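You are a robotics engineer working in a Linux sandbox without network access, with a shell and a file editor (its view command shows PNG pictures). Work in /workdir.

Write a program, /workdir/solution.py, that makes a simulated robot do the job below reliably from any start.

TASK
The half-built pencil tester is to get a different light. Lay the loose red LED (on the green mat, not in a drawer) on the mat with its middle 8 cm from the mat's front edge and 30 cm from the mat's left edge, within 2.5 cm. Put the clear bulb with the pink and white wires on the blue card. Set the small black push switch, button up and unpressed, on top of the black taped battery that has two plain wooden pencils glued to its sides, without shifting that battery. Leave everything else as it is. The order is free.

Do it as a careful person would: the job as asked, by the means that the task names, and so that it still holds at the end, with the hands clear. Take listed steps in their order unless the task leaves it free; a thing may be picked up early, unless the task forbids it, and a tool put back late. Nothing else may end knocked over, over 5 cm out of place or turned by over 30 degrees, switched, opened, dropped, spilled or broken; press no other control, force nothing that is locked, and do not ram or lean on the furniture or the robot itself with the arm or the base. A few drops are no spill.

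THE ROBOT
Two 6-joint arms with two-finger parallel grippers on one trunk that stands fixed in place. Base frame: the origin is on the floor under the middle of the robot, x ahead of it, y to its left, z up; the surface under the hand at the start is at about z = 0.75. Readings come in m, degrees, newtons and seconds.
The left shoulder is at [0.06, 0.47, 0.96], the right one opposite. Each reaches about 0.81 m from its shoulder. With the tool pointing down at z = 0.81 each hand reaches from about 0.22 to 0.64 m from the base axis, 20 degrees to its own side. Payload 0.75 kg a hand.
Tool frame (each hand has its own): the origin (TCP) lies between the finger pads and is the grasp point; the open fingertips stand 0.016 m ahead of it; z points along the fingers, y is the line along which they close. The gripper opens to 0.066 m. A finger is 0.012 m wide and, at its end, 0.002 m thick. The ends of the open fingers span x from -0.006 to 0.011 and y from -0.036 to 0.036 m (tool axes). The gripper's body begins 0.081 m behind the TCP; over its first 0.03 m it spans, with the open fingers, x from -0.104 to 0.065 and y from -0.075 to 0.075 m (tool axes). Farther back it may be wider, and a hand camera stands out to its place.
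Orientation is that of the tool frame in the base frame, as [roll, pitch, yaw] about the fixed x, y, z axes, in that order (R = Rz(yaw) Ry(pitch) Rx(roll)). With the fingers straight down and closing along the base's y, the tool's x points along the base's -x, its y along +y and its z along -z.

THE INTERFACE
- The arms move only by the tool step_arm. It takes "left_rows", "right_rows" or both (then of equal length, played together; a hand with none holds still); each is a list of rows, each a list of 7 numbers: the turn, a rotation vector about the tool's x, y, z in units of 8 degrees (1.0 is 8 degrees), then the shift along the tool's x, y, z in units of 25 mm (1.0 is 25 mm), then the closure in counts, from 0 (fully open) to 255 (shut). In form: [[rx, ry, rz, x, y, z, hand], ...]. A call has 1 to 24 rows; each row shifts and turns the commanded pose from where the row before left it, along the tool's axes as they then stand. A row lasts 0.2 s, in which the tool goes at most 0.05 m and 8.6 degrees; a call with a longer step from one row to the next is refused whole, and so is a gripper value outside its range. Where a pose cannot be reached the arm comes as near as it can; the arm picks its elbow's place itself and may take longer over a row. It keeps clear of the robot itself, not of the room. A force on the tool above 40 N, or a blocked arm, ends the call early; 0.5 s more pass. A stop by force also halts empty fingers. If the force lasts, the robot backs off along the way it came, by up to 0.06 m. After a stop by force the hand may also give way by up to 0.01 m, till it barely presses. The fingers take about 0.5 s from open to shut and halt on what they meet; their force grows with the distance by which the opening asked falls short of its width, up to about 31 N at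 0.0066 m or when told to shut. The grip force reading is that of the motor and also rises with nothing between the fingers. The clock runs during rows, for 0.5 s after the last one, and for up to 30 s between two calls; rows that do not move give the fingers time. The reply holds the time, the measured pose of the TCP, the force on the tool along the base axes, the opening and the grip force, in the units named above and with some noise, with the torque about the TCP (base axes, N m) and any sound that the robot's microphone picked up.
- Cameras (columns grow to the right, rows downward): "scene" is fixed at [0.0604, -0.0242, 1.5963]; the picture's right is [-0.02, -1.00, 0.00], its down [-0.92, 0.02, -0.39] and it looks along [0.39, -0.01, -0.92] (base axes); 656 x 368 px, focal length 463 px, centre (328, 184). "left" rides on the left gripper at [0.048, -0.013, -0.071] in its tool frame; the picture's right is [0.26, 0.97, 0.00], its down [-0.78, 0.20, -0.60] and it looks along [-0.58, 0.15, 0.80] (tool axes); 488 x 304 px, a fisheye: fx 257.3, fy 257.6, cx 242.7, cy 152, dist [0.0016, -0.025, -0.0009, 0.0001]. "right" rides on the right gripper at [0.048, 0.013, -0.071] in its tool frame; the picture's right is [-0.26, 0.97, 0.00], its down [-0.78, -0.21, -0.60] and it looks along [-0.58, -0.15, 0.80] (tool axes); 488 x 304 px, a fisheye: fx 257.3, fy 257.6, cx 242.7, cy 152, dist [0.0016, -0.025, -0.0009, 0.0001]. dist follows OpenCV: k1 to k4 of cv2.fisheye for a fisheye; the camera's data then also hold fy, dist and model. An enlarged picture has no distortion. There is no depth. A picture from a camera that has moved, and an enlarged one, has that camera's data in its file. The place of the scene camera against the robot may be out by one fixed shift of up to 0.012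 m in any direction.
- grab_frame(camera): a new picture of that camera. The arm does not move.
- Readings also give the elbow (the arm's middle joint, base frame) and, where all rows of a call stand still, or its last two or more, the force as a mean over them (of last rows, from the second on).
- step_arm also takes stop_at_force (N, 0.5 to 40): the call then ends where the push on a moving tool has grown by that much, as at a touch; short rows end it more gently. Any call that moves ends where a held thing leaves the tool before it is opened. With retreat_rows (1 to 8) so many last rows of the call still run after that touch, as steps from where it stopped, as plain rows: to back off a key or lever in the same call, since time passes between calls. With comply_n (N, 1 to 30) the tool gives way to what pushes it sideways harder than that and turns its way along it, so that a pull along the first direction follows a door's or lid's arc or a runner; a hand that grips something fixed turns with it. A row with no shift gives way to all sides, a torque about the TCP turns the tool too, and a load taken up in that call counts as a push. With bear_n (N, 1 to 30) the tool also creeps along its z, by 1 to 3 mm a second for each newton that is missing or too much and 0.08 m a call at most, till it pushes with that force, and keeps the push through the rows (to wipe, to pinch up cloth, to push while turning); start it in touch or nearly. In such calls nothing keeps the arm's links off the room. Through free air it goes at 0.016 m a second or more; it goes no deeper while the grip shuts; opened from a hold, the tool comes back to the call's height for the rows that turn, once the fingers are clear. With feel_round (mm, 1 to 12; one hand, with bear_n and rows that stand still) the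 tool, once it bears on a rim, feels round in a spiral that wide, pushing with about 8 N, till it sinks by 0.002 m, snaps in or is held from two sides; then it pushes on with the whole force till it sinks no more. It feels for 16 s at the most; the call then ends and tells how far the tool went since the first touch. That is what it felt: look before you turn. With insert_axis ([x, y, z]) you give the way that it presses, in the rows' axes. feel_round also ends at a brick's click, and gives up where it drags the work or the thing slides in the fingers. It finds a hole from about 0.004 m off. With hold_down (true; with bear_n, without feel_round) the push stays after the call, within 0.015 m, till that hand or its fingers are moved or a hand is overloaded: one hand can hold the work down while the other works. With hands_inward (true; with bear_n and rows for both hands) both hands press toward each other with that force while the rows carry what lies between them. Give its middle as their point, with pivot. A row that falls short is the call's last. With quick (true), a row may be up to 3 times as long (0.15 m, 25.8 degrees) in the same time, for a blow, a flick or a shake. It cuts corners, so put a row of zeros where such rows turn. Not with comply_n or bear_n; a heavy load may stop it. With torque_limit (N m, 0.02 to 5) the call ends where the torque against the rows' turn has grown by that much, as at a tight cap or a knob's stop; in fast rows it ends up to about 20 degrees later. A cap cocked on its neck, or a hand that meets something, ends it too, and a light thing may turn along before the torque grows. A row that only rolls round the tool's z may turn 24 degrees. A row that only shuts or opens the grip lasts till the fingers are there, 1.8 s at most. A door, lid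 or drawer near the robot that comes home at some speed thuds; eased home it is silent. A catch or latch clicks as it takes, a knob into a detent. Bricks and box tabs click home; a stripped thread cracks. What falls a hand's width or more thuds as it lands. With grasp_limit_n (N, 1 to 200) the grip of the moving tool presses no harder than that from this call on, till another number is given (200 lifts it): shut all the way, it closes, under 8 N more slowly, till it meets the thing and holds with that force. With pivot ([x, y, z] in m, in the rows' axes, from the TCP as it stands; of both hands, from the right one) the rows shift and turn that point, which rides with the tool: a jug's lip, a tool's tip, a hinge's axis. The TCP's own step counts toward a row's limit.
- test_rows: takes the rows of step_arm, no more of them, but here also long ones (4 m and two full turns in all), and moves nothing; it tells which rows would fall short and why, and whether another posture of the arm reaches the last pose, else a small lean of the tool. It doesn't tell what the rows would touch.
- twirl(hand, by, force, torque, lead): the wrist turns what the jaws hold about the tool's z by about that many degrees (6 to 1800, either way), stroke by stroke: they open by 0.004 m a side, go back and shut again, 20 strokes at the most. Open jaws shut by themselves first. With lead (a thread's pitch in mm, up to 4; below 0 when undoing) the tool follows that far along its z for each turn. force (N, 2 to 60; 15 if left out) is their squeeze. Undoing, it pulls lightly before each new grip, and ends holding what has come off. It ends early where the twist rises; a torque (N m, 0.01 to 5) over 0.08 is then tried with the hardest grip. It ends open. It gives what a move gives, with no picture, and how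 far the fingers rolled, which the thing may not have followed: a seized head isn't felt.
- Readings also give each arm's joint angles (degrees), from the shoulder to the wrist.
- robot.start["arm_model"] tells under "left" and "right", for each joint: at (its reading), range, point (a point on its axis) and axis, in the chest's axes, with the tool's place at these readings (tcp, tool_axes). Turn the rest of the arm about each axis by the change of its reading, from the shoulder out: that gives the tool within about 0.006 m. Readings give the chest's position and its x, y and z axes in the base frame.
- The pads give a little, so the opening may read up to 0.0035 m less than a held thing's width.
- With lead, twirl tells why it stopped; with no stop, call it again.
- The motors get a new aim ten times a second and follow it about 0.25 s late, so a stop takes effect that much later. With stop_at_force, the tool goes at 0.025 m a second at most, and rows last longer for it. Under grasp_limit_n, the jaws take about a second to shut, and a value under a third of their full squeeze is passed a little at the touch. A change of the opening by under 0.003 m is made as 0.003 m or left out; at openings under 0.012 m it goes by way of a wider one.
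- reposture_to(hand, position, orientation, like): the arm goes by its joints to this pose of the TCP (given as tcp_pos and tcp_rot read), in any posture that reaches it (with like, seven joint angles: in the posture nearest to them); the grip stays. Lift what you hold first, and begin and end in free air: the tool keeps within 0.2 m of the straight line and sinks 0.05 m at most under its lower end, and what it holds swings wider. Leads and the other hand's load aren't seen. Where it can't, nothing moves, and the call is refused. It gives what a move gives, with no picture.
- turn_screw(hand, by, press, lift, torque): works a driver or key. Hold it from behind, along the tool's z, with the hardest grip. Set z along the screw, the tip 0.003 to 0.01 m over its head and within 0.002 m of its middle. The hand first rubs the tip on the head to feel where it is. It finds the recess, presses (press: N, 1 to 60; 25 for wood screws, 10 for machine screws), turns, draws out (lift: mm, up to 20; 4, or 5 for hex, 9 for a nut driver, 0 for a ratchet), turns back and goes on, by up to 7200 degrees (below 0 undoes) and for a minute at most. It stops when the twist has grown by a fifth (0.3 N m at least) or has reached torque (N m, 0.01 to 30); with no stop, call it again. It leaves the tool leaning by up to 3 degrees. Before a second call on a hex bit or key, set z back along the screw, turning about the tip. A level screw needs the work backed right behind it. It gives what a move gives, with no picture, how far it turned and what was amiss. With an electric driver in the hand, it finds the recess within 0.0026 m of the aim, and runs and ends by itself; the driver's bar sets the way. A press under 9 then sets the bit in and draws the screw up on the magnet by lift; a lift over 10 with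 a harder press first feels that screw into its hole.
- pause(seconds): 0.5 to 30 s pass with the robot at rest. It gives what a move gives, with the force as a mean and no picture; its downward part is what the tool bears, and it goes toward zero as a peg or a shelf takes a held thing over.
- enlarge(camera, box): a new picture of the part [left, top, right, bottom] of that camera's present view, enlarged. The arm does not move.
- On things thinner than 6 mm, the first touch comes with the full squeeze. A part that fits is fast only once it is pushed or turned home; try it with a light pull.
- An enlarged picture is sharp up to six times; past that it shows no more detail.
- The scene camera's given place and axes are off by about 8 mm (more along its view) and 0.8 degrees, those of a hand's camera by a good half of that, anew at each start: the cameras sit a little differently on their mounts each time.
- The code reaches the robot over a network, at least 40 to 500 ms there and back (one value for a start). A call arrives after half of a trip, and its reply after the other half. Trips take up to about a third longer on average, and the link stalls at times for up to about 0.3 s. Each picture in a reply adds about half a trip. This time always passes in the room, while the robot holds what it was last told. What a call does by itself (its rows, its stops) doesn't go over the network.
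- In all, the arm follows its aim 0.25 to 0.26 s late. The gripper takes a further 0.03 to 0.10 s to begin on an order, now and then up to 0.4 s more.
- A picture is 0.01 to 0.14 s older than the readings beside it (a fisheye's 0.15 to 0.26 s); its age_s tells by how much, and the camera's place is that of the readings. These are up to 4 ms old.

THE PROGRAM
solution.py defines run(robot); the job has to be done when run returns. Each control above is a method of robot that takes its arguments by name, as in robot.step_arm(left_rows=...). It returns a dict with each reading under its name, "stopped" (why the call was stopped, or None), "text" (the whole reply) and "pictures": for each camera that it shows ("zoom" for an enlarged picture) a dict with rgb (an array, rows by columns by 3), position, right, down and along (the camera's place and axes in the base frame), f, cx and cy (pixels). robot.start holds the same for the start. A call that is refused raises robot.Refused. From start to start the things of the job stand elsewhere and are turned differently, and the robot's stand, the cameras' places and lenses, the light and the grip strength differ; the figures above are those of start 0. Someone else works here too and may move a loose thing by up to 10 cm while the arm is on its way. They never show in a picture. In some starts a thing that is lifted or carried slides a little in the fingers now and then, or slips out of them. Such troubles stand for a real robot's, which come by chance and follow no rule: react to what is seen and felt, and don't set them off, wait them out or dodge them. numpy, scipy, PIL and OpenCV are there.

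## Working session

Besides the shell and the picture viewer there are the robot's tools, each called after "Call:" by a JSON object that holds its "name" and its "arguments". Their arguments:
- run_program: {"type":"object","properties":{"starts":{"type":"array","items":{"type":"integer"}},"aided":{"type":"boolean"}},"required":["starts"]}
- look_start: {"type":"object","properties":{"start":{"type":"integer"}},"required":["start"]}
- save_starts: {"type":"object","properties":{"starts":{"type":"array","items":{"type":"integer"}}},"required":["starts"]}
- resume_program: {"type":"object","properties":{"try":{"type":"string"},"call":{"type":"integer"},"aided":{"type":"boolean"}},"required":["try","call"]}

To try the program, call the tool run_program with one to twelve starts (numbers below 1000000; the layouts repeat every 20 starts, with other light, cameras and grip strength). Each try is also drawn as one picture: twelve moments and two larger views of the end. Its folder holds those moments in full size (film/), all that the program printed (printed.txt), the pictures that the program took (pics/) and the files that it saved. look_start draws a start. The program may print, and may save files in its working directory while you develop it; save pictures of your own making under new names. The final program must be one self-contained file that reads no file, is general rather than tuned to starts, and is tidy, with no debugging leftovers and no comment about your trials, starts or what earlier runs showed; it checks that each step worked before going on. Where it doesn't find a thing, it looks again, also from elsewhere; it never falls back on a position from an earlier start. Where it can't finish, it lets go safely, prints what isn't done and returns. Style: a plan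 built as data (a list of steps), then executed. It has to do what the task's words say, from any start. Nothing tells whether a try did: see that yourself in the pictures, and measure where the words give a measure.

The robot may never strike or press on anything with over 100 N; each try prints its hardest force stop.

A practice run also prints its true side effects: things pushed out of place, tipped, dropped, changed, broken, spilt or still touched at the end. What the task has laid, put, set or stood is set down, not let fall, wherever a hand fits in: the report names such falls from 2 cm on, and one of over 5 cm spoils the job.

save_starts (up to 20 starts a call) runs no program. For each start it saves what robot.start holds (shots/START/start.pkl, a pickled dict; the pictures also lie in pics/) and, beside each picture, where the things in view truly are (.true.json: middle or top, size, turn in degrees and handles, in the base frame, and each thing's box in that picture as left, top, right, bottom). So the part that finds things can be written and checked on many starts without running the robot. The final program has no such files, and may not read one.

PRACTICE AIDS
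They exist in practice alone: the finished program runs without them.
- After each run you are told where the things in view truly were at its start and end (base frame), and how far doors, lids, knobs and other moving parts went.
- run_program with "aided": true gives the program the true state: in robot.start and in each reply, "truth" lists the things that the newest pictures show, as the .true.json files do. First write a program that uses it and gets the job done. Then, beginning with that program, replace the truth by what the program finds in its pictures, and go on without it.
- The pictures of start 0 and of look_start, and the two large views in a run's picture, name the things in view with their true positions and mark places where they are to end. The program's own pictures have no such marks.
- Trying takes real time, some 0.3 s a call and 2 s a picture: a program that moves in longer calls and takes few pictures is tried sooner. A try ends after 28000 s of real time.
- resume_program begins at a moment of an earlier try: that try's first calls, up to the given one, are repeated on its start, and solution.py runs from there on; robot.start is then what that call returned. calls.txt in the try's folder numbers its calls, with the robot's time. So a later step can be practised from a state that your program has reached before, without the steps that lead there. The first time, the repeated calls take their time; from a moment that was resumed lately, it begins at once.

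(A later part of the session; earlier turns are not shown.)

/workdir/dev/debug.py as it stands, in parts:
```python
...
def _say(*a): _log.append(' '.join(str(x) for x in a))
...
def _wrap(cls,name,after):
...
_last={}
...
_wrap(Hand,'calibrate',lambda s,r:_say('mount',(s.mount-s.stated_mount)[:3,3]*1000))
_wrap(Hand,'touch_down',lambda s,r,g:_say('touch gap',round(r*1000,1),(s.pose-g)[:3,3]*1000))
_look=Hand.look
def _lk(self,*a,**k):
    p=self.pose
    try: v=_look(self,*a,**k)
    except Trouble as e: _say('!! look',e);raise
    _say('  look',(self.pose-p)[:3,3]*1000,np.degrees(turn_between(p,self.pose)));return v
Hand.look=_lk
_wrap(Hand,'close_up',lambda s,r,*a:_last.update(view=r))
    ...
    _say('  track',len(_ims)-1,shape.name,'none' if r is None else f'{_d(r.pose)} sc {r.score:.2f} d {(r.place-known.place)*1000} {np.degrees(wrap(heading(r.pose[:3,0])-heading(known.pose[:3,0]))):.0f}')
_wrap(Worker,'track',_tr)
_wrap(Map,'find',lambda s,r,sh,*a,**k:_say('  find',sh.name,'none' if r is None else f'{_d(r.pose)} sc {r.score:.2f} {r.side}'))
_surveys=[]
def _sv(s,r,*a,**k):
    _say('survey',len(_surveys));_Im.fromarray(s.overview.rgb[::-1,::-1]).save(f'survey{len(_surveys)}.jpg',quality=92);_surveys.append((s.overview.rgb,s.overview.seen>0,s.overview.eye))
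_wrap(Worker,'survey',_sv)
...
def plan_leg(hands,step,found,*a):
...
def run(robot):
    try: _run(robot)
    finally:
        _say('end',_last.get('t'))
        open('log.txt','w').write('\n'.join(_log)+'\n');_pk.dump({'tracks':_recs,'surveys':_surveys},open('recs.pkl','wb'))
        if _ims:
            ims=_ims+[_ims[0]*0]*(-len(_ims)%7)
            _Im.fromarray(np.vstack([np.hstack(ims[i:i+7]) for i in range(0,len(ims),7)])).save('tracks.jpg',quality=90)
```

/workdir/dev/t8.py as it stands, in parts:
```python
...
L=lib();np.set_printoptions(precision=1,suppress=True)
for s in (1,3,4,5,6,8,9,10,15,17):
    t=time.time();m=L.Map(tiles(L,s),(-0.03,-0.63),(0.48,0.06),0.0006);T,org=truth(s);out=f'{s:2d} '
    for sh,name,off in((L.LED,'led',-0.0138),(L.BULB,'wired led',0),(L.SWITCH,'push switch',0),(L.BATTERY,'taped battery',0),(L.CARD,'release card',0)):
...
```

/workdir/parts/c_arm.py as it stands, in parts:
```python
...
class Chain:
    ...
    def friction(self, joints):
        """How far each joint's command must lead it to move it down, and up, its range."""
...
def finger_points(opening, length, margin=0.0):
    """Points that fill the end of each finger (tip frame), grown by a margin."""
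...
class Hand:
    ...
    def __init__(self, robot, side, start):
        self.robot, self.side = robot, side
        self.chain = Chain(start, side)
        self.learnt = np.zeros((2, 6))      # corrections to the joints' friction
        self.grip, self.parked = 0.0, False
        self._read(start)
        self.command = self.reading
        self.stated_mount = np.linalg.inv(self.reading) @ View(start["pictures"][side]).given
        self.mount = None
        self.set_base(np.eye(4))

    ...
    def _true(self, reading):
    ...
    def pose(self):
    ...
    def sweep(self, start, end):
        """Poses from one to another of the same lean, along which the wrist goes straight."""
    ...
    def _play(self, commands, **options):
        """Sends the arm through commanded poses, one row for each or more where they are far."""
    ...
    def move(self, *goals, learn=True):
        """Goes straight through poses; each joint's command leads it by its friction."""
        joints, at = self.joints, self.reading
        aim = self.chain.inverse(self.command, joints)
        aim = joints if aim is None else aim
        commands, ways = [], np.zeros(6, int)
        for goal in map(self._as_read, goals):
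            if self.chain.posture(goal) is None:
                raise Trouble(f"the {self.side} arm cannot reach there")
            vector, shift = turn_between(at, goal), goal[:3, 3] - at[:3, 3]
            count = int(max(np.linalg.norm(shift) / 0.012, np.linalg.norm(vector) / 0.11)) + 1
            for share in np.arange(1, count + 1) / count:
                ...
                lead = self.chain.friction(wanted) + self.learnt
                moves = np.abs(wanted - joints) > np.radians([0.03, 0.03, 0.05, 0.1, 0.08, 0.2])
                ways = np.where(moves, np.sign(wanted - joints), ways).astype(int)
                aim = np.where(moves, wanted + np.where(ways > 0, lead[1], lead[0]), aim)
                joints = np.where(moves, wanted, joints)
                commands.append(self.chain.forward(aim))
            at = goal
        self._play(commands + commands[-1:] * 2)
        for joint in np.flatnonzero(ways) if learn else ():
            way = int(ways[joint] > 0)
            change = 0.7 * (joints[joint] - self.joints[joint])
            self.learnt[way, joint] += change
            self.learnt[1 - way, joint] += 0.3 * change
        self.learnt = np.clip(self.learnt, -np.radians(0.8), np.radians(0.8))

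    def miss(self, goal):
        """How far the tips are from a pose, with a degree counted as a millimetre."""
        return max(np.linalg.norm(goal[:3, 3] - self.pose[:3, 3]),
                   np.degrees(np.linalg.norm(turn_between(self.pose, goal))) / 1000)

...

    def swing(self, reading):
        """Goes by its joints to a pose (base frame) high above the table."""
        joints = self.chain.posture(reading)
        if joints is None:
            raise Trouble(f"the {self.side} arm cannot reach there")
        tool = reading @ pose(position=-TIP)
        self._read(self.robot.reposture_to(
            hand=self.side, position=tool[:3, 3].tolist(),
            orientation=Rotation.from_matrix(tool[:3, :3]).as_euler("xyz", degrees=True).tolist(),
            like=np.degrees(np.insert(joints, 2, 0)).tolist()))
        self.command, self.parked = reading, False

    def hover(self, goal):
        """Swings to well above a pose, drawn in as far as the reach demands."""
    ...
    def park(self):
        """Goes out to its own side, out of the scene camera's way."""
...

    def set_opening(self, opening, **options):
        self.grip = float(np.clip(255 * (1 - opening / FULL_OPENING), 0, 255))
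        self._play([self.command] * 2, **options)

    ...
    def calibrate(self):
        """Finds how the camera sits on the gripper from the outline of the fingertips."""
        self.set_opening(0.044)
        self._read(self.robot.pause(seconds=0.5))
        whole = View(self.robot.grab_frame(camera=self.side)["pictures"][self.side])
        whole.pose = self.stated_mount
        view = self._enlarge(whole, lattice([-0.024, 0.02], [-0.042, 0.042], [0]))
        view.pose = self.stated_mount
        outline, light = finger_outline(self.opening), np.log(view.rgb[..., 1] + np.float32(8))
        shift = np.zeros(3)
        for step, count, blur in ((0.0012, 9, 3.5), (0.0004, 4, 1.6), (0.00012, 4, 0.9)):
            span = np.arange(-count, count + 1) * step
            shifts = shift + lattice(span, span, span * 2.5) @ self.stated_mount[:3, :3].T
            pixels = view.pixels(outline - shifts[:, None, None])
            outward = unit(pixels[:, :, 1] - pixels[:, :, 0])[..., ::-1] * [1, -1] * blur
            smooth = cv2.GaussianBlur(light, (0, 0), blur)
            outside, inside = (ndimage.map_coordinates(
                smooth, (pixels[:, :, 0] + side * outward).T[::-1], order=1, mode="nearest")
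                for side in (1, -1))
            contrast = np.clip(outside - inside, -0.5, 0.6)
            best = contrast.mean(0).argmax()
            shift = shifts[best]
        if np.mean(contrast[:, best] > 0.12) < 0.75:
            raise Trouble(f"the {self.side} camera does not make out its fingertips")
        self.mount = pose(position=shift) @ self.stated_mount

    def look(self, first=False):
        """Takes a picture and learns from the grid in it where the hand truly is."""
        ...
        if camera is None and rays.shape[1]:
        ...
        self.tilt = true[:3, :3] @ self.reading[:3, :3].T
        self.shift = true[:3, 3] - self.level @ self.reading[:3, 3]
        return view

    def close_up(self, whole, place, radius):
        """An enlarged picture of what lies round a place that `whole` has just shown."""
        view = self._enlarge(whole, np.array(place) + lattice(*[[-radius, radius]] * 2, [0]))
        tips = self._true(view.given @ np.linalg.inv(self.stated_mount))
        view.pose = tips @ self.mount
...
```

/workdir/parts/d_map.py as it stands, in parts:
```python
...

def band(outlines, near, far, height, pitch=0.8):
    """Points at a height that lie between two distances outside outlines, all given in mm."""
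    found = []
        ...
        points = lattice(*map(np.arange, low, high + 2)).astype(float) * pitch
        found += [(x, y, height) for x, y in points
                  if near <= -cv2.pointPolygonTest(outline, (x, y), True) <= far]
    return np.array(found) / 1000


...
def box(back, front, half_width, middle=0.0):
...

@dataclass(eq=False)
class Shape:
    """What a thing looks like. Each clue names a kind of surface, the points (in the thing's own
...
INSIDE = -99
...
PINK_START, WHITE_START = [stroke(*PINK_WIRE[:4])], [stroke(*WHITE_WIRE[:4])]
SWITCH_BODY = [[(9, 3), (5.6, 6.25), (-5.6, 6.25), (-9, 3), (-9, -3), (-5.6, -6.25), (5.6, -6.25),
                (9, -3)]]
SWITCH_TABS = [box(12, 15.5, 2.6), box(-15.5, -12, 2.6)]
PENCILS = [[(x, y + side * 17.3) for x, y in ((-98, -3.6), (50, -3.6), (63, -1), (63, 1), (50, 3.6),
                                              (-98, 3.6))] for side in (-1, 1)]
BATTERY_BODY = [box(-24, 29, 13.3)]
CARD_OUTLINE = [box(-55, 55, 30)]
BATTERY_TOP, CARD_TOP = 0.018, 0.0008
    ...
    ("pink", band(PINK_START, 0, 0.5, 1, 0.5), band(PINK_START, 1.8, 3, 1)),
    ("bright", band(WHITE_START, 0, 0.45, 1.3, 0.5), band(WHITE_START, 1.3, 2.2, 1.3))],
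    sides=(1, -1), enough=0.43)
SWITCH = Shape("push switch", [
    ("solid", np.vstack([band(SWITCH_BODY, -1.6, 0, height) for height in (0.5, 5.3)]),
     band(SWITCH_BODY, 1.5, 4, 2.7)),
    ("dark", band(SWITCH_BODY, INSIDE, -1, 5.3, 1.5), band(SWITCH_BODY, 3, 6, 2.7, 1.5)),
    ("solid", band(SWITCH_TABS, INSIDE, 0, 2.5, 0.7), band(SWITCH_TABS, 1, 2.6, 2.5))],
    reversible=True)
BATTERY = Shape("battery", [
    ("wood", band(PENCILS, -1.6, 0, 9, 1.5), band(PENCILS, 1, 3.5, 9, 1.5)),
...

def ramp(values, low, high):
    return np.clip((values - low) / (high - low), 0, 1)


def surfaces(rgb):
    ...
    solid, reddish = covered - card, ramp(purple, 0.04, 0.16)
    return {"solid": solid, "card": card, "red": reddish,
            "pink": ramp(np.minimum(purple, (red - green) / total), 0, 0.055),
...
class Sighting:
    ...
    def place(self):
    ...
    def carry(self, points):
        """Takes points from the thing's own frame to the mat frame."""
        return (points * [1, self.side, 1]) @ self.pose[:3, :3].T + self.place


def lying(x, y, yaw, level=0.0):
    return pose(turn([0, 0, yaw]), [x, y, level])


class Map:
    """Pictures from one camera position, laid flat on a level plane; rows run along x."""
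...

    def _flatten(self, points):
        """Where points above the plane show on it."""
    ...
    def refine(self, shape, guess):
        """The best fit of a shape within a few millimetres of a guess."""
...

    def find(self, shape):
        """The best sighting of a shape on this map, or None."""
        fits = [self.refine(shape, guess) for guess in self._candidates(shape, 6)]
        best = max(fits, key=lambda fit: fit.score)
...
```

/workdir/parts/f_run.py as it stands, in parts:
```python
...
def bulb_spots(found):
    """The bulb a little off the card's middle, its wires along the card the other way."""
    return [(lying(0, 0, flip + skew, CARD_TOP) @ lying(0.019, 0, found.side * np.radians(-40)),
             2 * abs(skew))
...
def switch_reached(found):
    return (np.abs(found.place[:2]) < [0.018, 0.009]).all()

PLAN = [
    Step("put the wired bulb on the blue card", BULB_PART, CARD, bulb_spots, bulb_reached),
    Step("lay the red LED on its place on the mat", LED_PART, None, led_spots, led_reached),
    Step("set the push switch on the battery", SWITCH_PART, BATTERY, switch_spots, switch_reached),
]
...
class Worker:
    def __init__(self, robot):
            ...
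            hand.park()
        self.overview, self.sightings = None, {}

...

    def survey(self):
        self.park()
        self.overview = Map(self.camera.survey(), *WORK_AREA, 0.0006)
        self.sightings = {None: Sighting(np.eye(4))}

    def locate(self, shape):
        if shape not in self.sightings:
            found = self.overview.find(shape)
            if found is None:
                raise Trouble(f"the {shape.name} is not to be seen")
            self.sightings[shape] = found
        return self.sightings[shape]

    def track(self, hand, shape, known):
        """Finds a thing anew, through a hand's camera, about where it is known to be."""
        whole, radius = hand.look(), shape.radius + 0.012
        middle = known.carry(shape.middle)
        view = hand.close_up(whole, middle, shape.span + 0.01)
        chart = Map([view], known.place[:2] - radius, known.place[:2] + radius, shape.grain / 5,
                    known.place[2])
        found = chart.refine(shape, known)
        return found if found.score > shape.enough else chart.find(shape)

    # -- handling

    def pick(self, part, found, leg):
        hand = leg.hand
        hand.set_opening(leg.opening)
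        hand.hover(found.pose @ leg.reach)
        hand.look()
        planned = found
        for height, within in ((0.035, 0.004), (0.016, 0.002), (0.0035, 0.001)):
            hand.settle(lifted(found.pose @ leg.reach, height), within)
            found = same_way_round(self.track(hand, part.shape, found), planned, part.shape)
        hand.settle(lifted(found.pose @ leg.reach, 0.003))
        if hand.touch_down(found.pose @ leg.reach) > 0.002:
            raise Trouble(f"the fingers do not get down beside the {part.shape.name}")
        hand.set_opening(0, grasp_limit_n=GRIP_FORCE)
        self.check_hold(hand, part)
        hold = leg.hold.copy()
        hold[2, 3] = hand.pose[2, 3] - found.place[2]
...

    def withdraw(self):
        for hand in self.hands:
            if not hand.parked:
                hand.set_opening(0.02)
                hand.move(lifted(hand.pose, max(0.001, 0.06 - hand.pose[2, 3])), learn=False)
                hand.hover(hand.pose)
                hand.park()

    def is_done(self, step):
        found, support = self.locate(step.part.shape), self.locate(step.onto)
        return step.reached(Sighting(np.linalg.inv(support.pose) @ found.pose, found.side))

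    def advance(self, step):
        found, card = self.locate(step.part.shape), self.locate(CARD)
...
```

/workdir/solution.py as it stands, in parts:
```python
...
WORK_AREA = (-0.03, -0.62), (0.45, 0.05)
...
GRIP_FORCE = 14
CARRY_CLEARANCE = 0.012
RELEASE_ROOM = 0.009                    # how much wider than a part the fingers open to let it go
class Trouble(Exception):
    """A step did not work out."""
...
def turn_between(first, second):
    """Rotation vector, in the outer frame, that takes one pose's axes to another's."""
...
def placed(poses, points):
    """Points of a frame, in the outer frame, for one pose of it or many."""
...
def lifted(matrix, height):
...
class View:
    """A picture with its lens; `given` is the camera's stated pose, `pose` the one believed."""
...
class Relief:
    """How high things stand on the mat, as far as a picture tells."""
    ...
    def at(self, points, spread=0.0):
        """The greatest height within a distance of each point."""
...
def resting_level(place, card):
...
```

View /workdir/v/a.png

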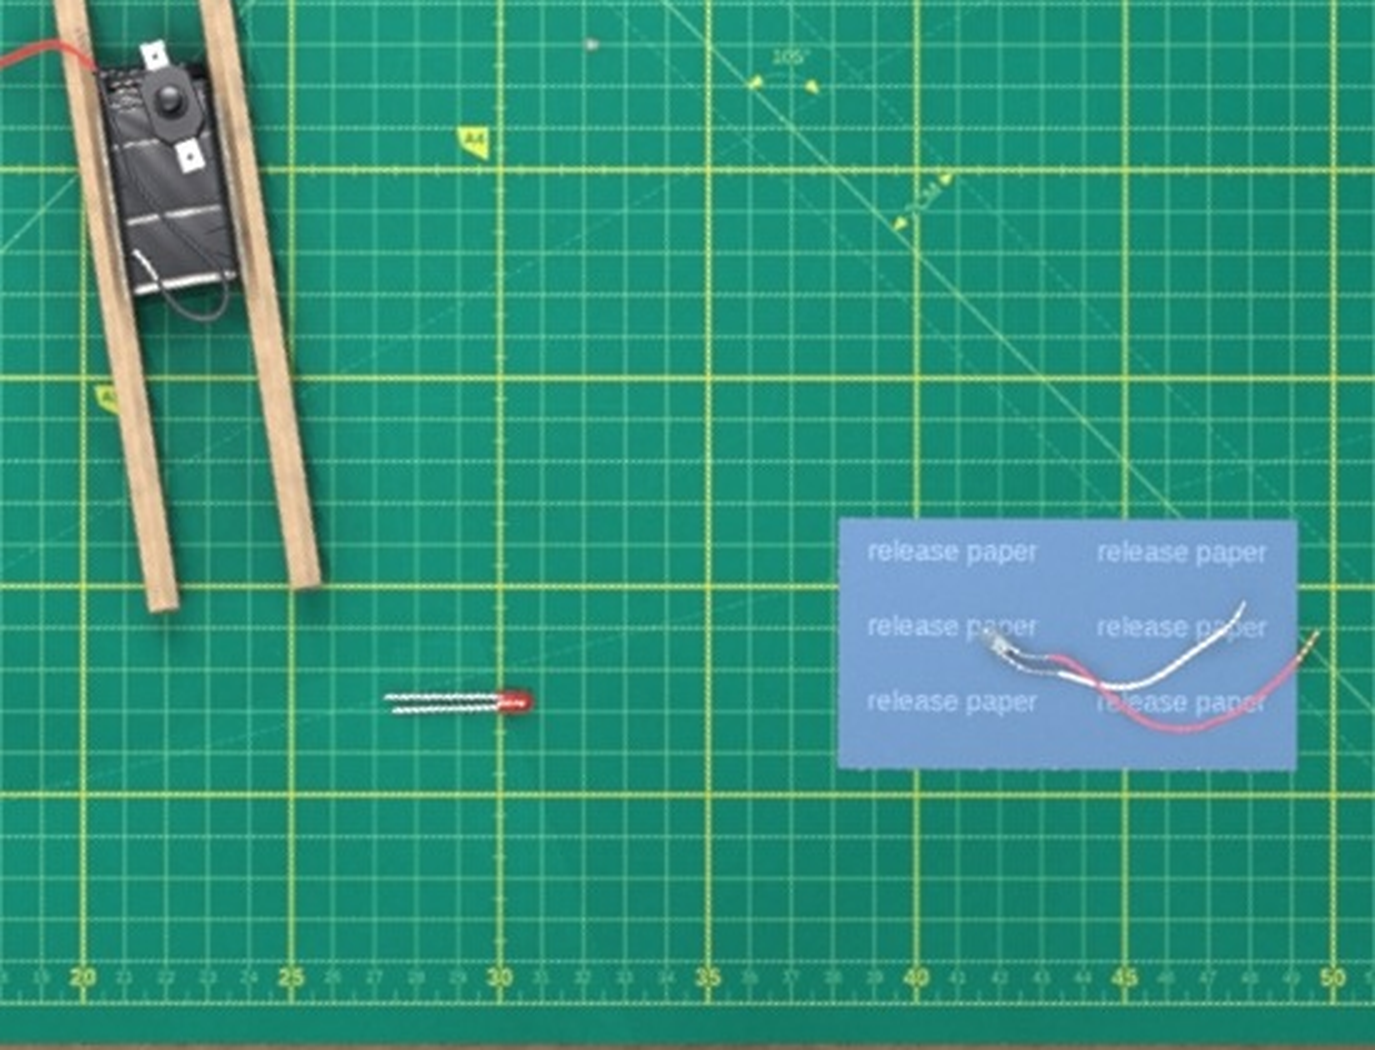

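```bash
cd /workdir && python3 - <<'E'
p='/workdir/parts/c_arm.py';s=open(p).read()
a=s.index('    def miss(');b=s.index('    def swing(')
s=s[:a]+'''    def land(self, goal, within):
        """Sinks onto a pose from a centimetre above it, pressing lightly, and does so again where
        it lands wide; steps much shorter than that are lost in friction. Gives what is left over."""
        aim = lifted(goal, -0.001)
        for attempts_left in reversed(range(5)):
            self.move(aim, learn=False)
            self.look()
            miss = self.pose[:3, 3] - goal[:3, 3]
            wide = np.linalg.norm(miss[:2]) > within
            if not attempts_left or not (wide or miss[2] > 0.0012):
                return miss
            if wide:
                self.move(lifted(self.pose, 0.01))
            aim = pose(position=-0.7 * miss * [wide, wide, miss[2] > 0]) @ aim
            aim[2, 3] = max(aim[2, 3], goal[2, 3] - 0.004)

'''+s[b:]
s=s.replace('''        for joint in np.flatnonzero(ways) if learn else ():
            way = int(ways[joint] > 0)
            change = 0.7 * (joints[joint] - self.joints[joint])
            self.learnt[way, joint] += change
            self.learnt[1 - way, joint] += 0.3 * change
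''','''        for joint in np.flatnonzero(learn & (np.abs(joints - before) > np.radians(0.3))):
            self.learnt[int(ways[joint] > 0), joint] += 0.5 * (joints[joint] - self.joints[joint])
''').replace('''        joints, at = self.joints, self.reading
''','''        before, joints, at = self.joints, self.joints, self.reading
''')
s=s.replace('''        self.stated_mount = np.linalg.inv(self.reading) @ View(start["pictures"][side]).given
        self.mount = None
''','''        self.mount = self.stated_mount = None
''')
s=s.replace('''        whole.pose = self.stated_mount
''','''        whole.pose = self.stated_mount = np.linalg.inv(self.reading) @ whole.given
''')
a=s.index("        tips = self._true(view.given");s=s[:a]+'''        view.pose = self._true(view.given @ np.linalg.inv(self.stated_mount)) @ self.mount
        self._hide_fingers(view)
        return view

    def _hide_fingers(self, view):
        tips = view.pose @ np.linalg.inv(self.mount)
        for finger in finger_points(self.opening + 0.0015, 0.06, 0.0005):
            finger[:, 1] -= np.sign(finger[:, 1]) * 0.08 * finger[:, 2]
            pixels = view.pixels(placed(tips, finger)).clip(-9000, 9000).astype(np.int32)
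            cv2.fillConvexPoly(view.clear, cv2.convexHull(pixels), 0)


'''
s=s.replace('''        self.shift = true[:3, 3] - self.level @ self.reading[:3, 3]
        return view''','''        self.shift = true[:3, 3] - self.level @ self.reading[:3, 3]
        self._hide_fingers(view)
        return view''')
open(p,'w').write(s)

p='/workdir/parts/d_map.py';s=open(p).read()
s=s.replace('''def band(outlines, near, far, height, pitch=0.8):
    """Points at a height that''','''def band(outlines, near, far, heights, pitch=0.8):
    """Points at a height, or several, that''').replace("that lie between two distances outside outlines, all given in mm.","between two distances outside outlines, all in mm.").replace("or several, between","or several, between")
s=s.replace('''        found += [(x, y, height) for x, y in points
                  if near <= -cv2.pointPolygonTest(outline, (x, y), True) <= far]
    return np.array(found) / 1000''','''        found += [(x, y) for x, y in points
                  if near <= -cv2.pointPolygonTest(outline, (x, y), True) <= far]
    return np.array([(x, y, z) for x, y in found for z in np.atleast_1d(heights)]) / 1000''')
s=s.replace('''("bright", band(WHITE_START''','''("grey", band(WHITE_START''').replace("band(WHITE_START, 1.3, 2.2, 1.3)","band(WHITE_START, 1.6, 2.6, 1.3)")
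s=s.replace('''    ("solid", np.vstack([band(SWITCH_BODY, -1.6, 0, height) for height in (0.5, 5.3)]),
     band(SWITCH_BODY, 1.5, 4, 2.7)),''','''    ("solid", band(SWITCH_BODY, -1.6, 0, (0.5, 5.3)), band(SWITCH_BODY, 1.5, 4, 2.7)),''')
a=s.index('BATTERY = Shape');b=s.index('def ramp(')
s=s[:a]+'''SWITCH_ON_TOP = Shape("push switch", [
    ("light", band(SWITCH_TABS, INSIDE, 0, 2.5, 0.7), band(SWITCH_BODY, INSIDE, -1, 5.3)),
    ("light", band(SWITCH_TABS, INSIDE, 0, 2.5, 0.7), band(SWITCH_TABS, 1, 2.6, 2.5))],
    reversible=True, enough=0.3)
BATTERY = Shape("battery", [
    ("wood", band(PENCILS, -2, 0, 9, 1), band(PENCILS, 0.5, 2.5, 9, 1)),
    ("solid", band([box(-24, -20, 9), box(25, 29, 9)], INSIDE, 0, (2, 16), 1),
     band([box(-29, -25, 9), box(30, 34, 9)], INSIDE, 0, (2, 16), 1)),
    ("grey", band(BATTERY_BODY, INSIDE, -2, 16, 2),
     band([box(-75, -45, 8), box(45, 60, 8)], INSIDE, 0, 9, 2))], grain=0.0025)
CARD = Shape("blue card", [
    ("card", band(CARD_OUTLINE, -3, -0.5, 0, 1), band(CARD_OUTLINE, 0.5, 3, 0, 1))],
    grain=0.003, reversible=True, enough=0.55)


'''+s[b:]
a=s.index('    return {"solid": solid');b=s.index('@dataclass\nclass Sighting')
s=s[:a]+'''    pink = ramp(np.minimum(purple, (red - green) / total), 0, 0.055)
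    wood = solid * (1 - reddish) * ramp((red - blue) / total, 0.03, 0.08)
    return {"solid": solid, "card": card, "red": reddish, "pink": pink, "wood": wood,
            "grey": solid * (1 - np.maximum(pink, wood)), "dark": solid * ramp(light, 1.4, 0.9),
            "light": ramp(np.log(light), -0.6, 1.1)}


'''+s[b:]
open(p,'w').write(s)

p='/workdir/parts/f_run.py';s=open(p).read()
s=s.replace("lying(0.019, 0, found.side","lying(0.024, 0, found.side")
a=s.index('    def survey(self)')
s=s[:a]+'''    def survey(self):
        """Takes new pictures of the whole mat, with both arms out of the way."""
        self.park()
        self.views = self.camera.survey()
        self.overview = Map(self.views, *WORK_AREA, 0.0006)
        self.earlier.update(self.sightings)
        self.sightings = {None: Sighting(np.eye(4))}

    def _find(self, views, chart, shape):
        found = chart.find(shape, self.earlier.get(shape))
        if found is None and shape is SWITCH:
            top = lifted(self.locate(BATTERY).pose, BATTERY_TOP)
            found = Map.around(views, top[:3, 3], 0.045, 0.0003).find(SWITCH_ON_TOP)
        return found

    def locate(self, shape):
        if shape not in self.sightings:
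            found = self._find(self.views, self.overview, shape)
            if found is None:
                raise Trouble(f"the {shape.name} is not to be seen")
            self.sightings[shape] = found
        return self.sightings[shape]

    def track(self, hand, shape, known):
        """Finds a thing anew through a hand's camera, near where it was; or gives None."""
        view = hand.look()
        if shape.span < 0.04:
            view = hand.close_up(view, known.carry(shape.middle), shape.span + 0.01)
        chart = Map.around([view], known.place, shape.radius + 0.015, shape.grain / 5)
        found = chart.find(shape, known)
        if found is not None and shape.reversible and found.pose[:3, 0] @ known.pose[:3, 0] < 0:
            found.pose = found.pose @ lying(0, 0, np.pi)
        return found

    def confirm(self, hand, shape, known):
        """Makes sure that a thing has stayed where it was, and gives its exact place."""
        found = self.track(hand, shape, known)
        if found is None or not found.agrees_with(known):
            raise Trouble(f"the {shape.name} is no longer where it was")
        return found

    # -- handling

    def pick(self, part, found, leg):
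        """Grasps a part; gives where it lay and the fingertips' pose in its frame."""
        hand = leg.hand
        hand.set_opening(leg.opening)
        hand.hover(found.pose @ leg.reach)
        hand.look()
        for height in (0.036, 0.022, 0.01):
            hand.move(lifted(found.pose @ leg.reach, height))
            found = self.confirm(hand, part.shape if found.place[2] < 0.01 else SWITCH_ON_TOP, found)
        miss = hand.land(found.pose @ leg.reach, 0.0022)
        if miss[2] > 0.002 or np.linalg.norm(miss[:2]) > 0.0035:
            raise Trouble(f"the fingers do not get down beside the {part.shape.name}")
        hand.set_opening(0, grasp_limit_n=GRIP_FORCE)
        self.check_hold(hand, part)
        offset = (hand.pose - found.pose @ leg.reach)[:3, 3] @ found.pose[:3, :3]
        return found, pose(position=offset * [1, 0, 1]) @ leg.hold

    def check_hold(self, hand, part):
        if not hand.holds(part.width):
            raise Trouble(f"the {part.shape.name} is not between the fingers")

    def carry(self, hand, part, hold, goal, relief):
        """Takes a held part to just above its goal, low but clear of all on the way."""
        hand.move(lifted(hand.pose, CARRY_CLEARANCE))
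        path = hand.sweep(hand.pose, goal @ hold)
        parts = path @ np.linalg.inv(hold)
        under = np.maximum(relief.at(placed(parts, part.trail), 0.008).max(1),
                           relief.at(path[:, :3, 3], 0.022))
        heights = ndimage.maximum_filter1d(under.clip(0.003), 3) + CARRY_CLEARANCE
        path[:, 2, 3] += heights - parts[:, 2, 3]
        for stretch in np.array_split(path, len(path) // 12 + 1):
            self.check_hold(hand, part)
            hand.look()
            hand.move(*stretch)

    def set_down(self, hand, part, hold, goal, within):
        hand.look()
        hand.move(lifted(goal @ hold, 0.008))
        self.check_hold(hand, part)
        hand.look()
        hand.land(goal @ hold, within)
        hand.set_opening(part.width + RELEASE_ROOM)

    def transfer(self, part, found, leg, relief):
        hand, support = leg.hand, self.locate(leg.onto)
        found, hold = self.pick(part, found, leg)
        try:
            self.carry(hand, part, hold, support.pose @ leg.spot, relief)
            if leg.onto is not None:
                self.confirm(hand, leg.onto, support)
            if leg.onto is BATTERY:
                self.track(hand, SWITCH_ON_TOP, Sighting(hand.pose @ np.linalg.inv(hold)))
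            self.set_down(hand, part, hold, support.pose @ leg.spot,
                          0.002 if leg.onto is BATTERY else 0.005)
            hand.move(lifted(hand.pose, 0.03))
            self.track(hand, SWITCH_ON_TOP if leg.onto is BATTERY else part.shape, Sighting(support.pose @ leg.spot, found.side))
        except Trouble:
            if hand.holds(part.width):
                self.carry(hand, part, hold, found.pose, relief)
                self.set_down(hand, part, hold, found.pose, 0.005)
            raise

    def is_done(self, step):
        try:
            found, support = self.locate(step.part.shape), self.locate(step.onto)
        except Trouble:
            return False
        return step.reached(Sighting(np.linalg.inv(support.pose) @ found.pose, found.side))

    def advance(self, step):
        """Moves a step's part to its place, or one leg nearer to it."""
        found, card = self.locate(step.part.shape), self.locate(CARD)
        if found.place[2] == 0:
            found.pose[2, 3] = resting_level(found.place, card)
        relief = Relief(self.overview, self.locate(BATTERY), step.part, found)
        leg = plan_leg(self.hands, step, found, self.locate(step.onto), relief, card)
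        try:
            self.transfer(step.part, found, leg, relief)
        finally:
            leg.hand.withdraw()


def run(robot):
    worker = Worker(robot)
    attempts = dict.fromkeys(PLAN, 0)
    while True:
        worker.survey()
        pending = [step for step in PLAN if not worker.is_done(step)]
        step = next((step for step in pending if attempts[step] < 4), None)
        if step is None:
            break
        attempts[step] += 1
        try:
            worker.advance(step)
        except Trouble as trouble:
            print(f"{step.words}: {trouble}")
    for step in pending:
        print("Not done:", step.words)
'''
s=s.replace("self.overview, self.sightings = None, {}","self.views, self.overview, self.sightings, self.earlier = [], None, {}, {}")
s=s.replace("return (np.abs(found.place[:2]) < [0.018, 0.009]).all()","return found.place[2] > 0.01 and (np.abs(found.place[:2]) < [0.018, 0.009]).all()")
open(p,'w').write(s)

p='/workdir/parts/d_map.py';s=open(p).read()
s=s.replace('''    def find(self, shape):
        """The best sighting of a shape on this map, or None."""
''','''    def find(self, shape, known=None):
        """The best sighting of a shape on this map, or None; `known` is where it last was."""
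        if known is not None:
            again = self.refine(shape, Sighting(lifted(known.pose, self.level - known.place[2]),
                                                known.side))
            if again.score > shape.enough + 0.1:
                return again
''')
s=s.replace('''    def _flatten(''','''    @classmethod
    def around(cls, views, place, radius, cell):
        return cls(views, place[:2] - radius, place[:2] + radius, cell, place[2])

    def _flatten(''')
s=s.replace('''        return (points * [1, self.side, 1]) @ self.pose[:3, :3].T + self.place
''','''        return (points * [1, self.side, 1]) @ self.pose[:3, :3].T + self.place

    def agrees_with(self, other):
        return (np.linalg.norm(self.place - other.place) < 0.012
                and np.linalg.norm(turn_between(self.pose, other.pose)) < np.radians(20))
''')
open(p,'w').write(s)

p='/workdir/parts/c_arm.py';s=open(p).read()
s=s.replace('''    def set_opening(self''','''    def withdraw(self):
        """Rises straight up from its work and parks."""
        if self.grip == 255:
            self.set_opening(0.016)
        if self.pose[2, 3] < 0.05:
            self._play([lifted(self.command, 0.07 - self.pose[2, 3])])
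        self.hover(self.pose)
        self.park()

    def holds(self, width):
        return self.grip == 255 and width - 0.0037 < self.opening < width + 0.003

    def set_opening(self''')
open(p,'w').write(s)
p='/workdir/dev/debug.py';s=open(p).read()
s=s.replace("""_wrap(Hand,'touch_down',lambda s,r,g:_say('touch gap',round(r*1000,1),(s.pose-g)[:3,3]*1000))""","""_wrap(Hand,'land',lambda s,r,*a:_say('LAND',r*1000))""")
s=s.replace("    _say('  look',","    _last['view']=v\n    if np.linalg.norm((self.pose-p)[:3,3])>0.0015: _say('  look',").replace("np.degrees(turn_between(p,self.pose)));return v","np.degrees(turn_between(p,self.pose)))\n    return v")
s=s.replace("_wrap(Map,'find',lambda s,r,sh,*a,**k:_say(","_wrap(Map,'find',lambda s,r,sh,*a,**k:s.cell>0.00029 and s.eye[2]>0.4 and _say(")
s=s.replace("_surveys.append((s.overview.rgb,s.overview.seen>0,s.overview.eye))","_surveys.append([{k:x for k,x in v.__dict__.items() if k!='clear'} for v in s.views] if len(_surveys)==0 else None);_last['views']=s.views")
s=s.replace("'surveys':_surveys}","'first':_surveys[:1],'last':[{k:x for k,x in v.__dict__.items() if k!='clear'} for v in _last.get('views',[])]}")
s=s.replace("_wrap(Worker,'track',_tr)","_wrap(Worker,'track',_tr)\n_wrap(Worker,'advance',lambda *a:None)")
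open(p,'w').write(s)
E
cat parts/*.py dev/debug.py > solution.py && python3 -c "import solution" && sed -i 's/(-0.03,-0.63),(0.48,0.06)/*L.WORK_AREA/; s/for s in (1,3,4,5,6,8,9,10,15,17)/for s in (3,5,6,15,17)/' dev/t8.py && python3 dev/t8.py
```

```text
 3 | led 0.73/0.38 [0.6 1. ] -89 | wired  0.71/0.36 [ 265.6 -427.4] -66 | push s 0.80/0.25 [0.6 0.6] 70 | taped  0.67/0.23 [-0.2 -0.2] 9 | releas 0.98/0.36 [ 0.5 -0.3] 90  10.7s
 5 | led 0.63/0.38 [0.4 1. ] -89 | wired  0.70/0.29 [ 251.6 -168.9] 109 | push s 0.58/0.32 [0.4 0. ] 63 | taped  0.70/0.18 [2.6 0.4] 9 | releas 0.95/0.36 [0.5 0.2] 90  10.4s
 6 | led 0.77/0.41 [0.4 0.9] -90 | wired  0.76/0.33 [ 272.9 -341.3] -7 | push s 0.80/0.25 [0.3 0.1] 3 | taped  0.71/0.20 [-0.8 -0.2] 9 | releas 0.96/0.36 [0.5 0.2] 90  10.3s
15 | led 0.82/0.39 [0.4 1. ] -89 | wired  0.65/0.38 [ 287.3 -386.9] -30 | push s 0.76/0.18 [ 0.6 -0.1] 23 | taped  0.69/0.19 [-0.2 -0.2] 9 | releas 0.97/0.36 [0.4 0.2] 90  10.1s
17 | led 0.80/0.42 [0.5 0.9] -90 | wired  0.62/0.34 [ 310.7 -292. ] -138 | push s 0.80/0.35 [ 0.5 -0.1] 13 | taped  0.65/0.21 [-0.6 -0.6] 9 | releas 0.94/0.36 [ 0.4 -0.3] 90  9.5s
```

Call:
{"name": "run_program", "arguments": {"starts": [20,21,22,23,25,27]}}

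```text
start 20: the program ran to its end; ended at 386 s after 326 calls; force stops 0; side effects: none; picture: runs/007_start20/film.png
truly, at the start (base frame, m): push switch middle [0.513, -0.117, 0.756], turned -63.0 degrees; taped battery middle [0.477, 0.023, 0.762], turned -81.0 degrees; release card middle [0.37, -0.19, 0.753], turned -90.0 degrees; led middle [0.368, 0.18, 0.756], turned -90.0 degrees; craft mat top [0.424, -0.045, 0.753], turned -90.0 degrees; pencil middle [0.423, -0.29, 0.756], turned -2.0 degrees; wire middle [0.505, -0.203, 0.754]; wire middle [0.469, 0.025, 0.772]; glued pencil middle [0.46, 0.038, 0.762], turned 9.0 degrees; pencil middle [0.428, -0.32, 0.756], turned 2.0 degrees; glued pencil middle [0.464, 0.003, 0.762], turned 9.0 degrees; brass wool tin middle [0.47, -0.376, 0.766], turned -90.0 degrees; battery clip middle [0.503, 0.027, 0.762], turned -81.0 degrees; wire middle [0.517, 0.109, 0.756]; craft mat middle [0.499, -0.045, 0.751], turned -90.0 degrees; finished pencil tester middle [0.491, 0.331, 0.762], turned -15.0 degrees
truly, at the end (base frame, m): push switch middle [0.503, -0.121, 0.756], turned -71.0 degrees; taped battery middle [0.477, 0.023, 0.762], turned -81.0 degrees; wired led middle [0.368, -0.175, 0.756], turned 50.0 degrees; release card middle [0.371, -0.19, 0.753], turned -90.0 degrees; led middle [0.355, -0.046, 0.756], turned 165.0 degrees; craft mat top [0.423, -0.044, 0.753], turned -90.0 degrees; soldering iron middle [0.464, -0.556, 0.784], turned -90.0 degrees; soldering iron stand middle [0.465, -0.54, 0.773], turned -90.0 degrees; brass wool tin middle [0.47, -0.376, 0.766], turned -90.0 degrees; pencil middle [0.428, -0.32, 0.756], turned 2.0 degrees; pencil middle [0.423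, -0.29, 0.756], turned -2.0 degrees; tester button middle [0.489, 0.326, 0.777], slid to -0.0 (shut 0.0, open 0.002); finished pencil tester middle [0.491, 0.331, 0.762], turned -15.0 degrees; wire middle [0.36, -0.216, 0.754]; wire middle [0.367, -0.208, 0.755]; glue gun trigger middle [0.654, -0.492, 0.765], slid to -0.0 (shut 0.0, open 0.01)
truly, parts that move: tester button slides from 0 (shut) to 2 (open) mm: -0 at the start, -0 to -0 on the way, -0 at the end; push switch button slides from 0 (shut) to 2 (open) mm: -0 at the start, -0 to -0 on the way, -0 at the end; shavings drawer slides from 0 (shut) to 48 (open) mm: -0 at the start, -0 to -0 on the way, -0 at the end; glue gun trigger slides from 0 (shut) to 10 (open) mm: -0 at the start, -0 to -0 on the way, -0 at the end
set the push switch on the battery: the battery is no longer where it was
set the push switch on the battery: the battery is no longer where it was
set the push switch on the battery: the battery is no longer where it was
set the push switch on the battery: the battery is no longer where it was
Not done: set the push switch on the battery

start 21: the program ran to its end; ended at 341 s after 291 calls; force stops 0; side effects: none; picture: runs/007_start21/film.png
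truly, at the start (base frame, m): push switch middle [0.462, -0.056, 0.756], turned -58.0 degrees; taped battery middle [0.427, 0.073, 0.762], turned -81.0 degrees; release card middle [0.32, -0.14, 0.753], turned -90.0 degrees; led middle [0.322, 0.233, 0.756], turned -90.0 degrees; craft mat top [0.374, 0.005, 0.753], turned -90.0 degrees; wire middle [0.419, 0.075, 0.772]; glued pencil middle [0.41, 0.087, 0.762], turned 9.0 degrees; wire middle [0.467, 0.159, 0.756]; battery clip middle [0.453, 0.077, 0.762], turned -81.0 degrees; glued pencil middle [0.414, 0.053, 0.762], turned 9.0 degrees; push switch button middle [0.462, -0.056, 0.762], slid to -0.0 (shut 0.0, open 0.002); pencil middle [0.373, -0.24, 0.756], turned -2.0 degrees; pencil middle [0.378, -0.27, 0.756], turned 2.0 degrees; craft mat middle [0.449, 0.005, 0.751], turned -90.0 degrees; brass wool tin middle [0.42, -0.326, 0.766], turned -90.0 degrees; finished pencil tester middle [0.441, 0.381, 0.762], turned -15.0 degrees
truly, at the end (base frame, m): push switch middle [0.346, 0.006, 0.756], turned -60.0 degrees; taped battery middle [0.427, 0.072, 0.762], turned -81.0 degrees; wired led middle [0.315, -0.126, 0.756], turned 70.0 degrees; release card middle [0.32, -0.14, 0.753], turned -90.0 degrees; led middle [0.306, 0.004, 0.756], turned -90.0 degrees; craft mat top [0.374, 0.004, 0.753], turned -90.0 degrees; soldering iron middle [0.414, -0.507, 0.784], turned -90.0 degrees; beech block middle [0.403, 0.611, 0.754], turned -103.0 degrees; soldering iron stand middle [0.415, -0.49, 0.773], turned -90.0 degrees; acrylic bar middle [0.437, 0.594, 0.752], turned -88.0 degrees; steel bar middle [0.471, 0.618, 0.752], turned -96.0 degrees; brass wool tin middle [0.42, -0.326, 0.766], turned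 -90.0 degrees; copper strip middle [0.505, 0.6, 0.751], turned -81.0 degrees; finished pencil tester middle [0.441, 0.381, 0.762], turned -15.0 degrees; pencil middle [0.378, -0.271, 0.756], turned 2.0 degrees; pencil middle [0.373, -0.241, 0.756], turned -2.0 degrees
truly, parts that move: push switch button slides from 0 (shut) to 2 (open) mm: -0 at the start, -0 to -0 on the way, -0 at the end; tester button slides from 0 (shut) to 2 (open) mm: -0 at the start, -0 to -0 on the way, -0 at the end
set the push switch on the battery: the push switch is no longer where it was
set the push switch on the battery: the battery is no longer where it was
set the push switch on the battery: the battery is no longer where it was
Not done: set the push switch on the battery

start 22: the program ran to its end; ended at 331 s after 335 calls; force stops 0; side effects: none; picture: runs/007_start22/film.png
truly, at the start (base frame, m): push switch middle [0.515, -0.122, 0.756], turned 20.0 degrees; taped battery middle [0.477, 0.023, 0.762], turned -81.0 degrees; release card middle [0.37, -0.19, 0.753], turned -90.0 degrees; led middle [0.38, 0.087, 0.756], turned -90.0 degrees; craft mat top [0.424, -0.045, 0.753], turned -90.0 degrees; wire middle [0.469, 0.025, 0.772]; glued pencil middle [0.46, 0.037, 0.762], turned 9.0 degrees; glued pencil middle [0.464, 0.003, 0.762], turned 9.0 degrees; wire middle [0.517, 0.109, 0.756]; battery clip middle [0.503, 0.027, 0.762], turned -81.0 degrees; pencil middle [0.423, -0.29, 0.756], turned -2.0 degrees; pencil middle [0.428, -0.32, 0.756], turned 2.0 degrees; craft mat middle [0.499, -0.045, 0.751], turned -90.0 degrees; brass wool tin middle [0.47, -0.376, 0.766], turned -90.0 degrees; finished pencil tester middle [0.491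, 0.331, 0.762], turned -15.0 degrees; push switch button middle [0.515, -0.122, 0.762], slid to -0.0 (shut 0.0, open 0.002)
truly, at the end (base frame, m): push switch middle [0.521, -0.123, 0.756], turned 13.0 degrees; taped battery middle [0.478, 0.022, 0.762], turned -81.0 degrees; wired led middle [0.378, -0.204, 0.756], turned -131.0 degrees; release card middle [0.371, -0.191, 0.753], turned -90.0 degrees; led middle [0.351, -0.041, 0.756], turned 166.0 degrees; craft mat top [0.425, -0.046, 0.753], turned -90.0 degrees; soldering iron middle [0.464, -0.557, 0.784], turned -90.0 degrees; soldering iron stand middle [0.465, -0.54, 0.773], turned -90.0 degrees; brass wool tin middle [0.47, -0.376, 0.766], turned -90.0 degrees; pencil middle [0.429, -0.321, 0.756], turned 2.0 degrees; pencil middle [0.424, -0.291, 0.756], turned -2.0 degrees; finished pencil tester middle [0.491, 0.331, 0.762], turned -15.0 degrees; wire middle [0.379, -0.171, 0.755]; wire middle [0.387, -0.163, 0.754]; glue gun trigger middle [0.654, -0.492, 0.765], slid to -0.0 (shut 0.0, open 0.01); solder reel middle [0.621, -0.659, 0.762], turned -70.0 degrees
truly, parts that move: push switch button slides from 0 (shut) to 2 (open) mm: -0 at the start, -0 to -0 on the way, -0 at the end; tester button slides from 0 (shut) to 2 (open) mm: -0 at the start, -0 to -0 on the way, -0 at the end; glue gun trigger slides from 0 (shut) to 10 (open) mm: -0 at the start, -0 to -0 on the way, -0 at the end
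set the push switch on the battery: the battery is no longer where it was
set the push switch on the battery: the battery is no longer where it was
set the push switch on the battery: the battery is no longer where it was
set the push switch on the battery: the battery is no longer where it was
Not done: set the push switch on the battery

start 23: the program ran to its end; ended at 246 s after 296 calls; force stops 0; side effects: none; picture: runs/007_start23/film.png
truly, at the start (base frame, m): push switch middle [0.534, -0.058, 0.756], turned -109.0 degrees; taped battery middle [0.477, 0.073, 0.762], turned -81.0 degrees; release card middle [0.37, -0.14, 0.753], turned -90.0 degrees; led middle [0.404, 0.222, 0.756], turned -90.0 degrees; craft mat top [0.424, 0.005, 0.753], turned -90.0 degrees; pencil middle [0.423, -0.24, 0.756], turned -2.0 degrees; wire middle [0.505, -0.102, 0.755]; wire middle [0.501, -0.092, 0.754]; wire middle [0.469, 0.075, 0.772]; glued pencil middle [0.46, 0.087, 0.762], turned 9.0 degrees; pencil middle [0.428, -0.27, 0.756], turned 2.0 degrees; glued pencil middle [0.464, 0.053, 0.762], turned 9.0 degrees; wire middle [0.517, 0.159, 0.756]; battery clip middle [0.503, 0.077, 0.762], turned -81.0 degrees; craft mat middle [0.499, 0.005, 0.751], turned -90.0 degrees; brass wool tin middle [0.47, -0.326, 0.766], turned -90.0 degrees
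truly, at the end (base frame, m): push switch middle [0.542, -0.059, 0.756], turned -123.0 degrees; taped battery middle [0.479, 0.072, 0.762], turned -81.0 degrees; release card middle [0.371, -0.138, 0.753], turned -90.0 degrees; led middle [0.358, 0.011, 0.756], turned -90.0 degrees; craft mat top [0.426, 0.004, 0.753], turned -90.0 degrees; soldering iron middle [0.464, -0.507, 0.784], turned -90.0 degrees; soldering iron stand middle [0.465, -0.49, 0.773], turned -90.0 degrees; brass wool tin middle [0.47, -0.326, 0.766], turned -90.0 degrees; pencil middle [0.429, -0.271, 0.756], turned 2.0 degrees; pencil middle [0.424, -0.241, 0.756], turned -2.0 degrees; solder reel middle [0.621, -0.609, 0.762], turned -70.0 degrees; glue gun cord middle [0.65, -0.595, 0.757]; glue gun trigger middle [0.654, -0.442, 0.765], slid to -0.0 (shut 0.0, open 0.01); hot glue gun middle [0.652, -0.425, 0.765], turned -129.0 degrees
truly, parts that move: shavings drawer slides from 0 (shut) to 48 (open) mm: -0 at the start, -0 to -0 on the way, -0 at the end; push switch button slides from 0 (shut) to 2 (open) mm: -0 at the start, -0 to -0 on the way, -0 at the end; tester button slides from 0 (shut) to 2 (open) mm: -0 at the start, -0 to -0 on the way, -0 at the end; glue gun trigger slides from 0 (shut) to 10 (open) mm: -0 at the start, -0 to -0 on the way, -0 at the end
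set the push switch on the battery: the right arm cannot reach there
set the push switch on the battery: the right arm cannot reach there
set the push switch on the battery: the right arm cannot reach there
set the push switch on the battery: the right arm cannot reach there
Not done: set the push switch on the battery

start 25: the program ran to its end; ended at 345 s after 291 calls; force stops 0; side effects: none; picture: runs/007_start25/film.png
truly, at the start (base frame, m): push switch middle [0.51, 0.031, 0.756], turned 64.0 degrees; taped battery middle [0.477, 0.173, 0.762], turned -81.0 degrees; release card middle [0.37, -0.04, 0.753], turned -90.0 degrees; led middle [0.41, 0.36, 0.756], turned -90.0 degrees; craft mat top [0.424, 0.105, 0.753], turned -90.0 degrees; glued pencil middle [0.46, 0.187, 0.762], turned 9.0 degrees; wire middle [0.469, 0.175, 0.772]; wire middle [0.517, 0.259, 0.756]; glued pencil middle [0.464, 0.153, 0.762], turned 9.0 degrees; battery clip middle [0.503, 0.177, 0.762], turned -81.0 degrees; pencil middle [0.423, -0.14, 0.756], turned -2.0 degrees; pencil middle [0.428, -0.17, 0.756], turned 2.0 degrees; tester button middle [0.489, 0.476, 0.777], slid to -0.0 (shut 0.0, open 0.002); push switch button middle [0.51, 0.031, 0.762], slid to -0.0 (shut 0.0, open 0.002); finished pencil tester middle [0.491, 0.481, 0.762], turned -15.0 degrees; craft mat middle [0.499, 0.105, 0.751], turned -90.0 degrees
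truly, at the end (base frame, m): push switch middle [0.517, 0.032, 0.756], turned 105.0 degrees; taped battery middle [0.477, 0.173, 0.762], turned -81.0 degrees; wired led middle [0.363, -0.024, 0.756], turned 50.0 degrees; release card middle [0.37, -0.04, 0.753], turned -90.0 degrees; craft mat top [0.423, 0.105, 0.753], turned -90.0 degrees; soldering iron middle [0.464, -0.407, 0.784], turned -90.0 degrees; soldering iron stand middle [0.465, -0.39, 0.773], turned -90.0 degrees; pliers middle [0.457, -0.801, 0.758], turned -90.0 degrees; brass wool tin middle [0.47, -0.226, 0.766], turned -90.0 degrees; solder reel middle [0.621, -0.509, 0.762], turned -70.0 degrees; soldering iron cord middle [0.624, -0.619, 0.76]; pencil middle [0.427, -0.17, 0.756], turned 2.0 degrees; glue gun cord middle [0.65, -0.495, 0.757]; wire middle [0.517, 0.259, 0.756]
truly, parts that move: tester button slides from 0 (shut) to 2 (open) mm: -0 at the start, -0 to -0 on the way, -0 at the end; push switch button slides from 0 (shut) to 2 (open) mm: -0 at the start, -0 to -0 on the way, -0 at the end; shavings drawer slides from 0 (shut) to 48 (open) mm: -0 at the start, -0 to -0 on the way, -0 at the end
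set the push switch on the battery: the left arm cannot reach there
set the push switch on the battery: the left arm cannot reach there
set the push switch on the battery: the battery is no longer where it was
set the push switch on the battery: the battery is no longer where it was
Not done: set the push switch on the battery

start 27: the program ran to its end; ended at 324 s after 359 calls; force stops 0; side effects: none; picture: runs/007_start27/film.png
truly, at the start (base frame, m): push switch middle [0.511, -0.064, 0.756], turned -149.0 degrees; taped battery middle [0.477, 0.073, 0.762], turned -81.0 degrees; release card middle [0.37, -0.14, 0.753], turned -90.0 degrees; led middle [0.37, 0.268, 0.756], turned -90.0 degrees; craft mat top [0.424, 0.005, 0.753], turned -90.0 degrees; glued pencil middle [0.46, 0.087, 0.762], turned 9.0 degrees; wire middle [0.469, 0.075, 0.772]; wire middle [0.517, 0.159, 0.756]; pencil middle [0.423, -0.24, 0.756], turned -2.0 degrees; pencil middle [0.428, -0.27, 0.756], turned 2.0 degrees; battery clip middle [0.503, 0.077, 0.762], turned -81.0 degrees; glued pencil middle [0.464, 0.053, 0.762], turned 9.0 degrees; brass wool tin middle [0.47, -0.326, 0.766], turned -90.0 degrees; finished pencil tester middle [0.491, 0.381, 0.762], turned -15.0 degrees; craft mat middle [0.499, 0.005, 0.751], turned -90.0 degrees; battery meter middle [0.62, 0.385, 0.762], turned -98.0 degrees
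truly, at the end (base frame, m): push switch middle [0.38, -0.013, 0.756], turned -103.0 degrees; taped battery middle [0.479, 0.074, 0.762], turned -81.0 degrees; release card middle [0.37, -0.138, 0.753], turned -90.0 degrees; led middle [0.355, 0.007, 0.756], turned -89.0 degrees; craft mat top [0.426, 0.006, 0.753], turned -90.0 degrees; soldering iron middle [0.464, -0.507, 0.784], turned -90.0 degrees; soldering iron stand middle [0.465, -0.49, 0.773], turned -90.0 degrees; brass wool tin middle [0.47, -0.326, 0.766], turned -90.0 degrees; finished pencil tester middle [0.491, 0.381, 0.762], turned -15.0 degrees; pencil middle [0.429, -0.269, 0.756], turned 2.0 degrees; pencil middle [0.424, -0.239, 0.756], turned -2.0 degrees; solder reel middle [0.621, -0.609, 0.762], turned -70.0 degrees; wire middle [0.357, -0.163, 0.754]; wire middle [0.365, -0.155, 0.755]; glue gun trigger middle [0.654, -0.442, 0.765], slid to -0.0 (shut 0.0, open 0.01); glue gun cord middle [0.65, -0.595, 0.757]
truly, parts that move: tester button slides from 0 (shut) to 2 (open) mm: -0 at the start, -0 to -0 on the way, -0 at the end; shavings drawer slides from 0 (shut) to 48 (open) mm: -0 at the start, -0 to -0 on the way, -0 at the end; push switch button slides from 0 (shut) to 2 (open) mm: -0 at the start, -0 to -0 on the way, -0 at the end; glue gun trigger slides from 0 (shut) to 10 (open) mm: -0 at the start, -0 to -0 on the way, -0 at the end
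set the push switch on the battery: the push switch is no longer where it was
set the push switch on the battery: the battery is no longer where it was
set the push switch on the battery: the battery is no longer where it was
Not done: set the push switch on the battery
```

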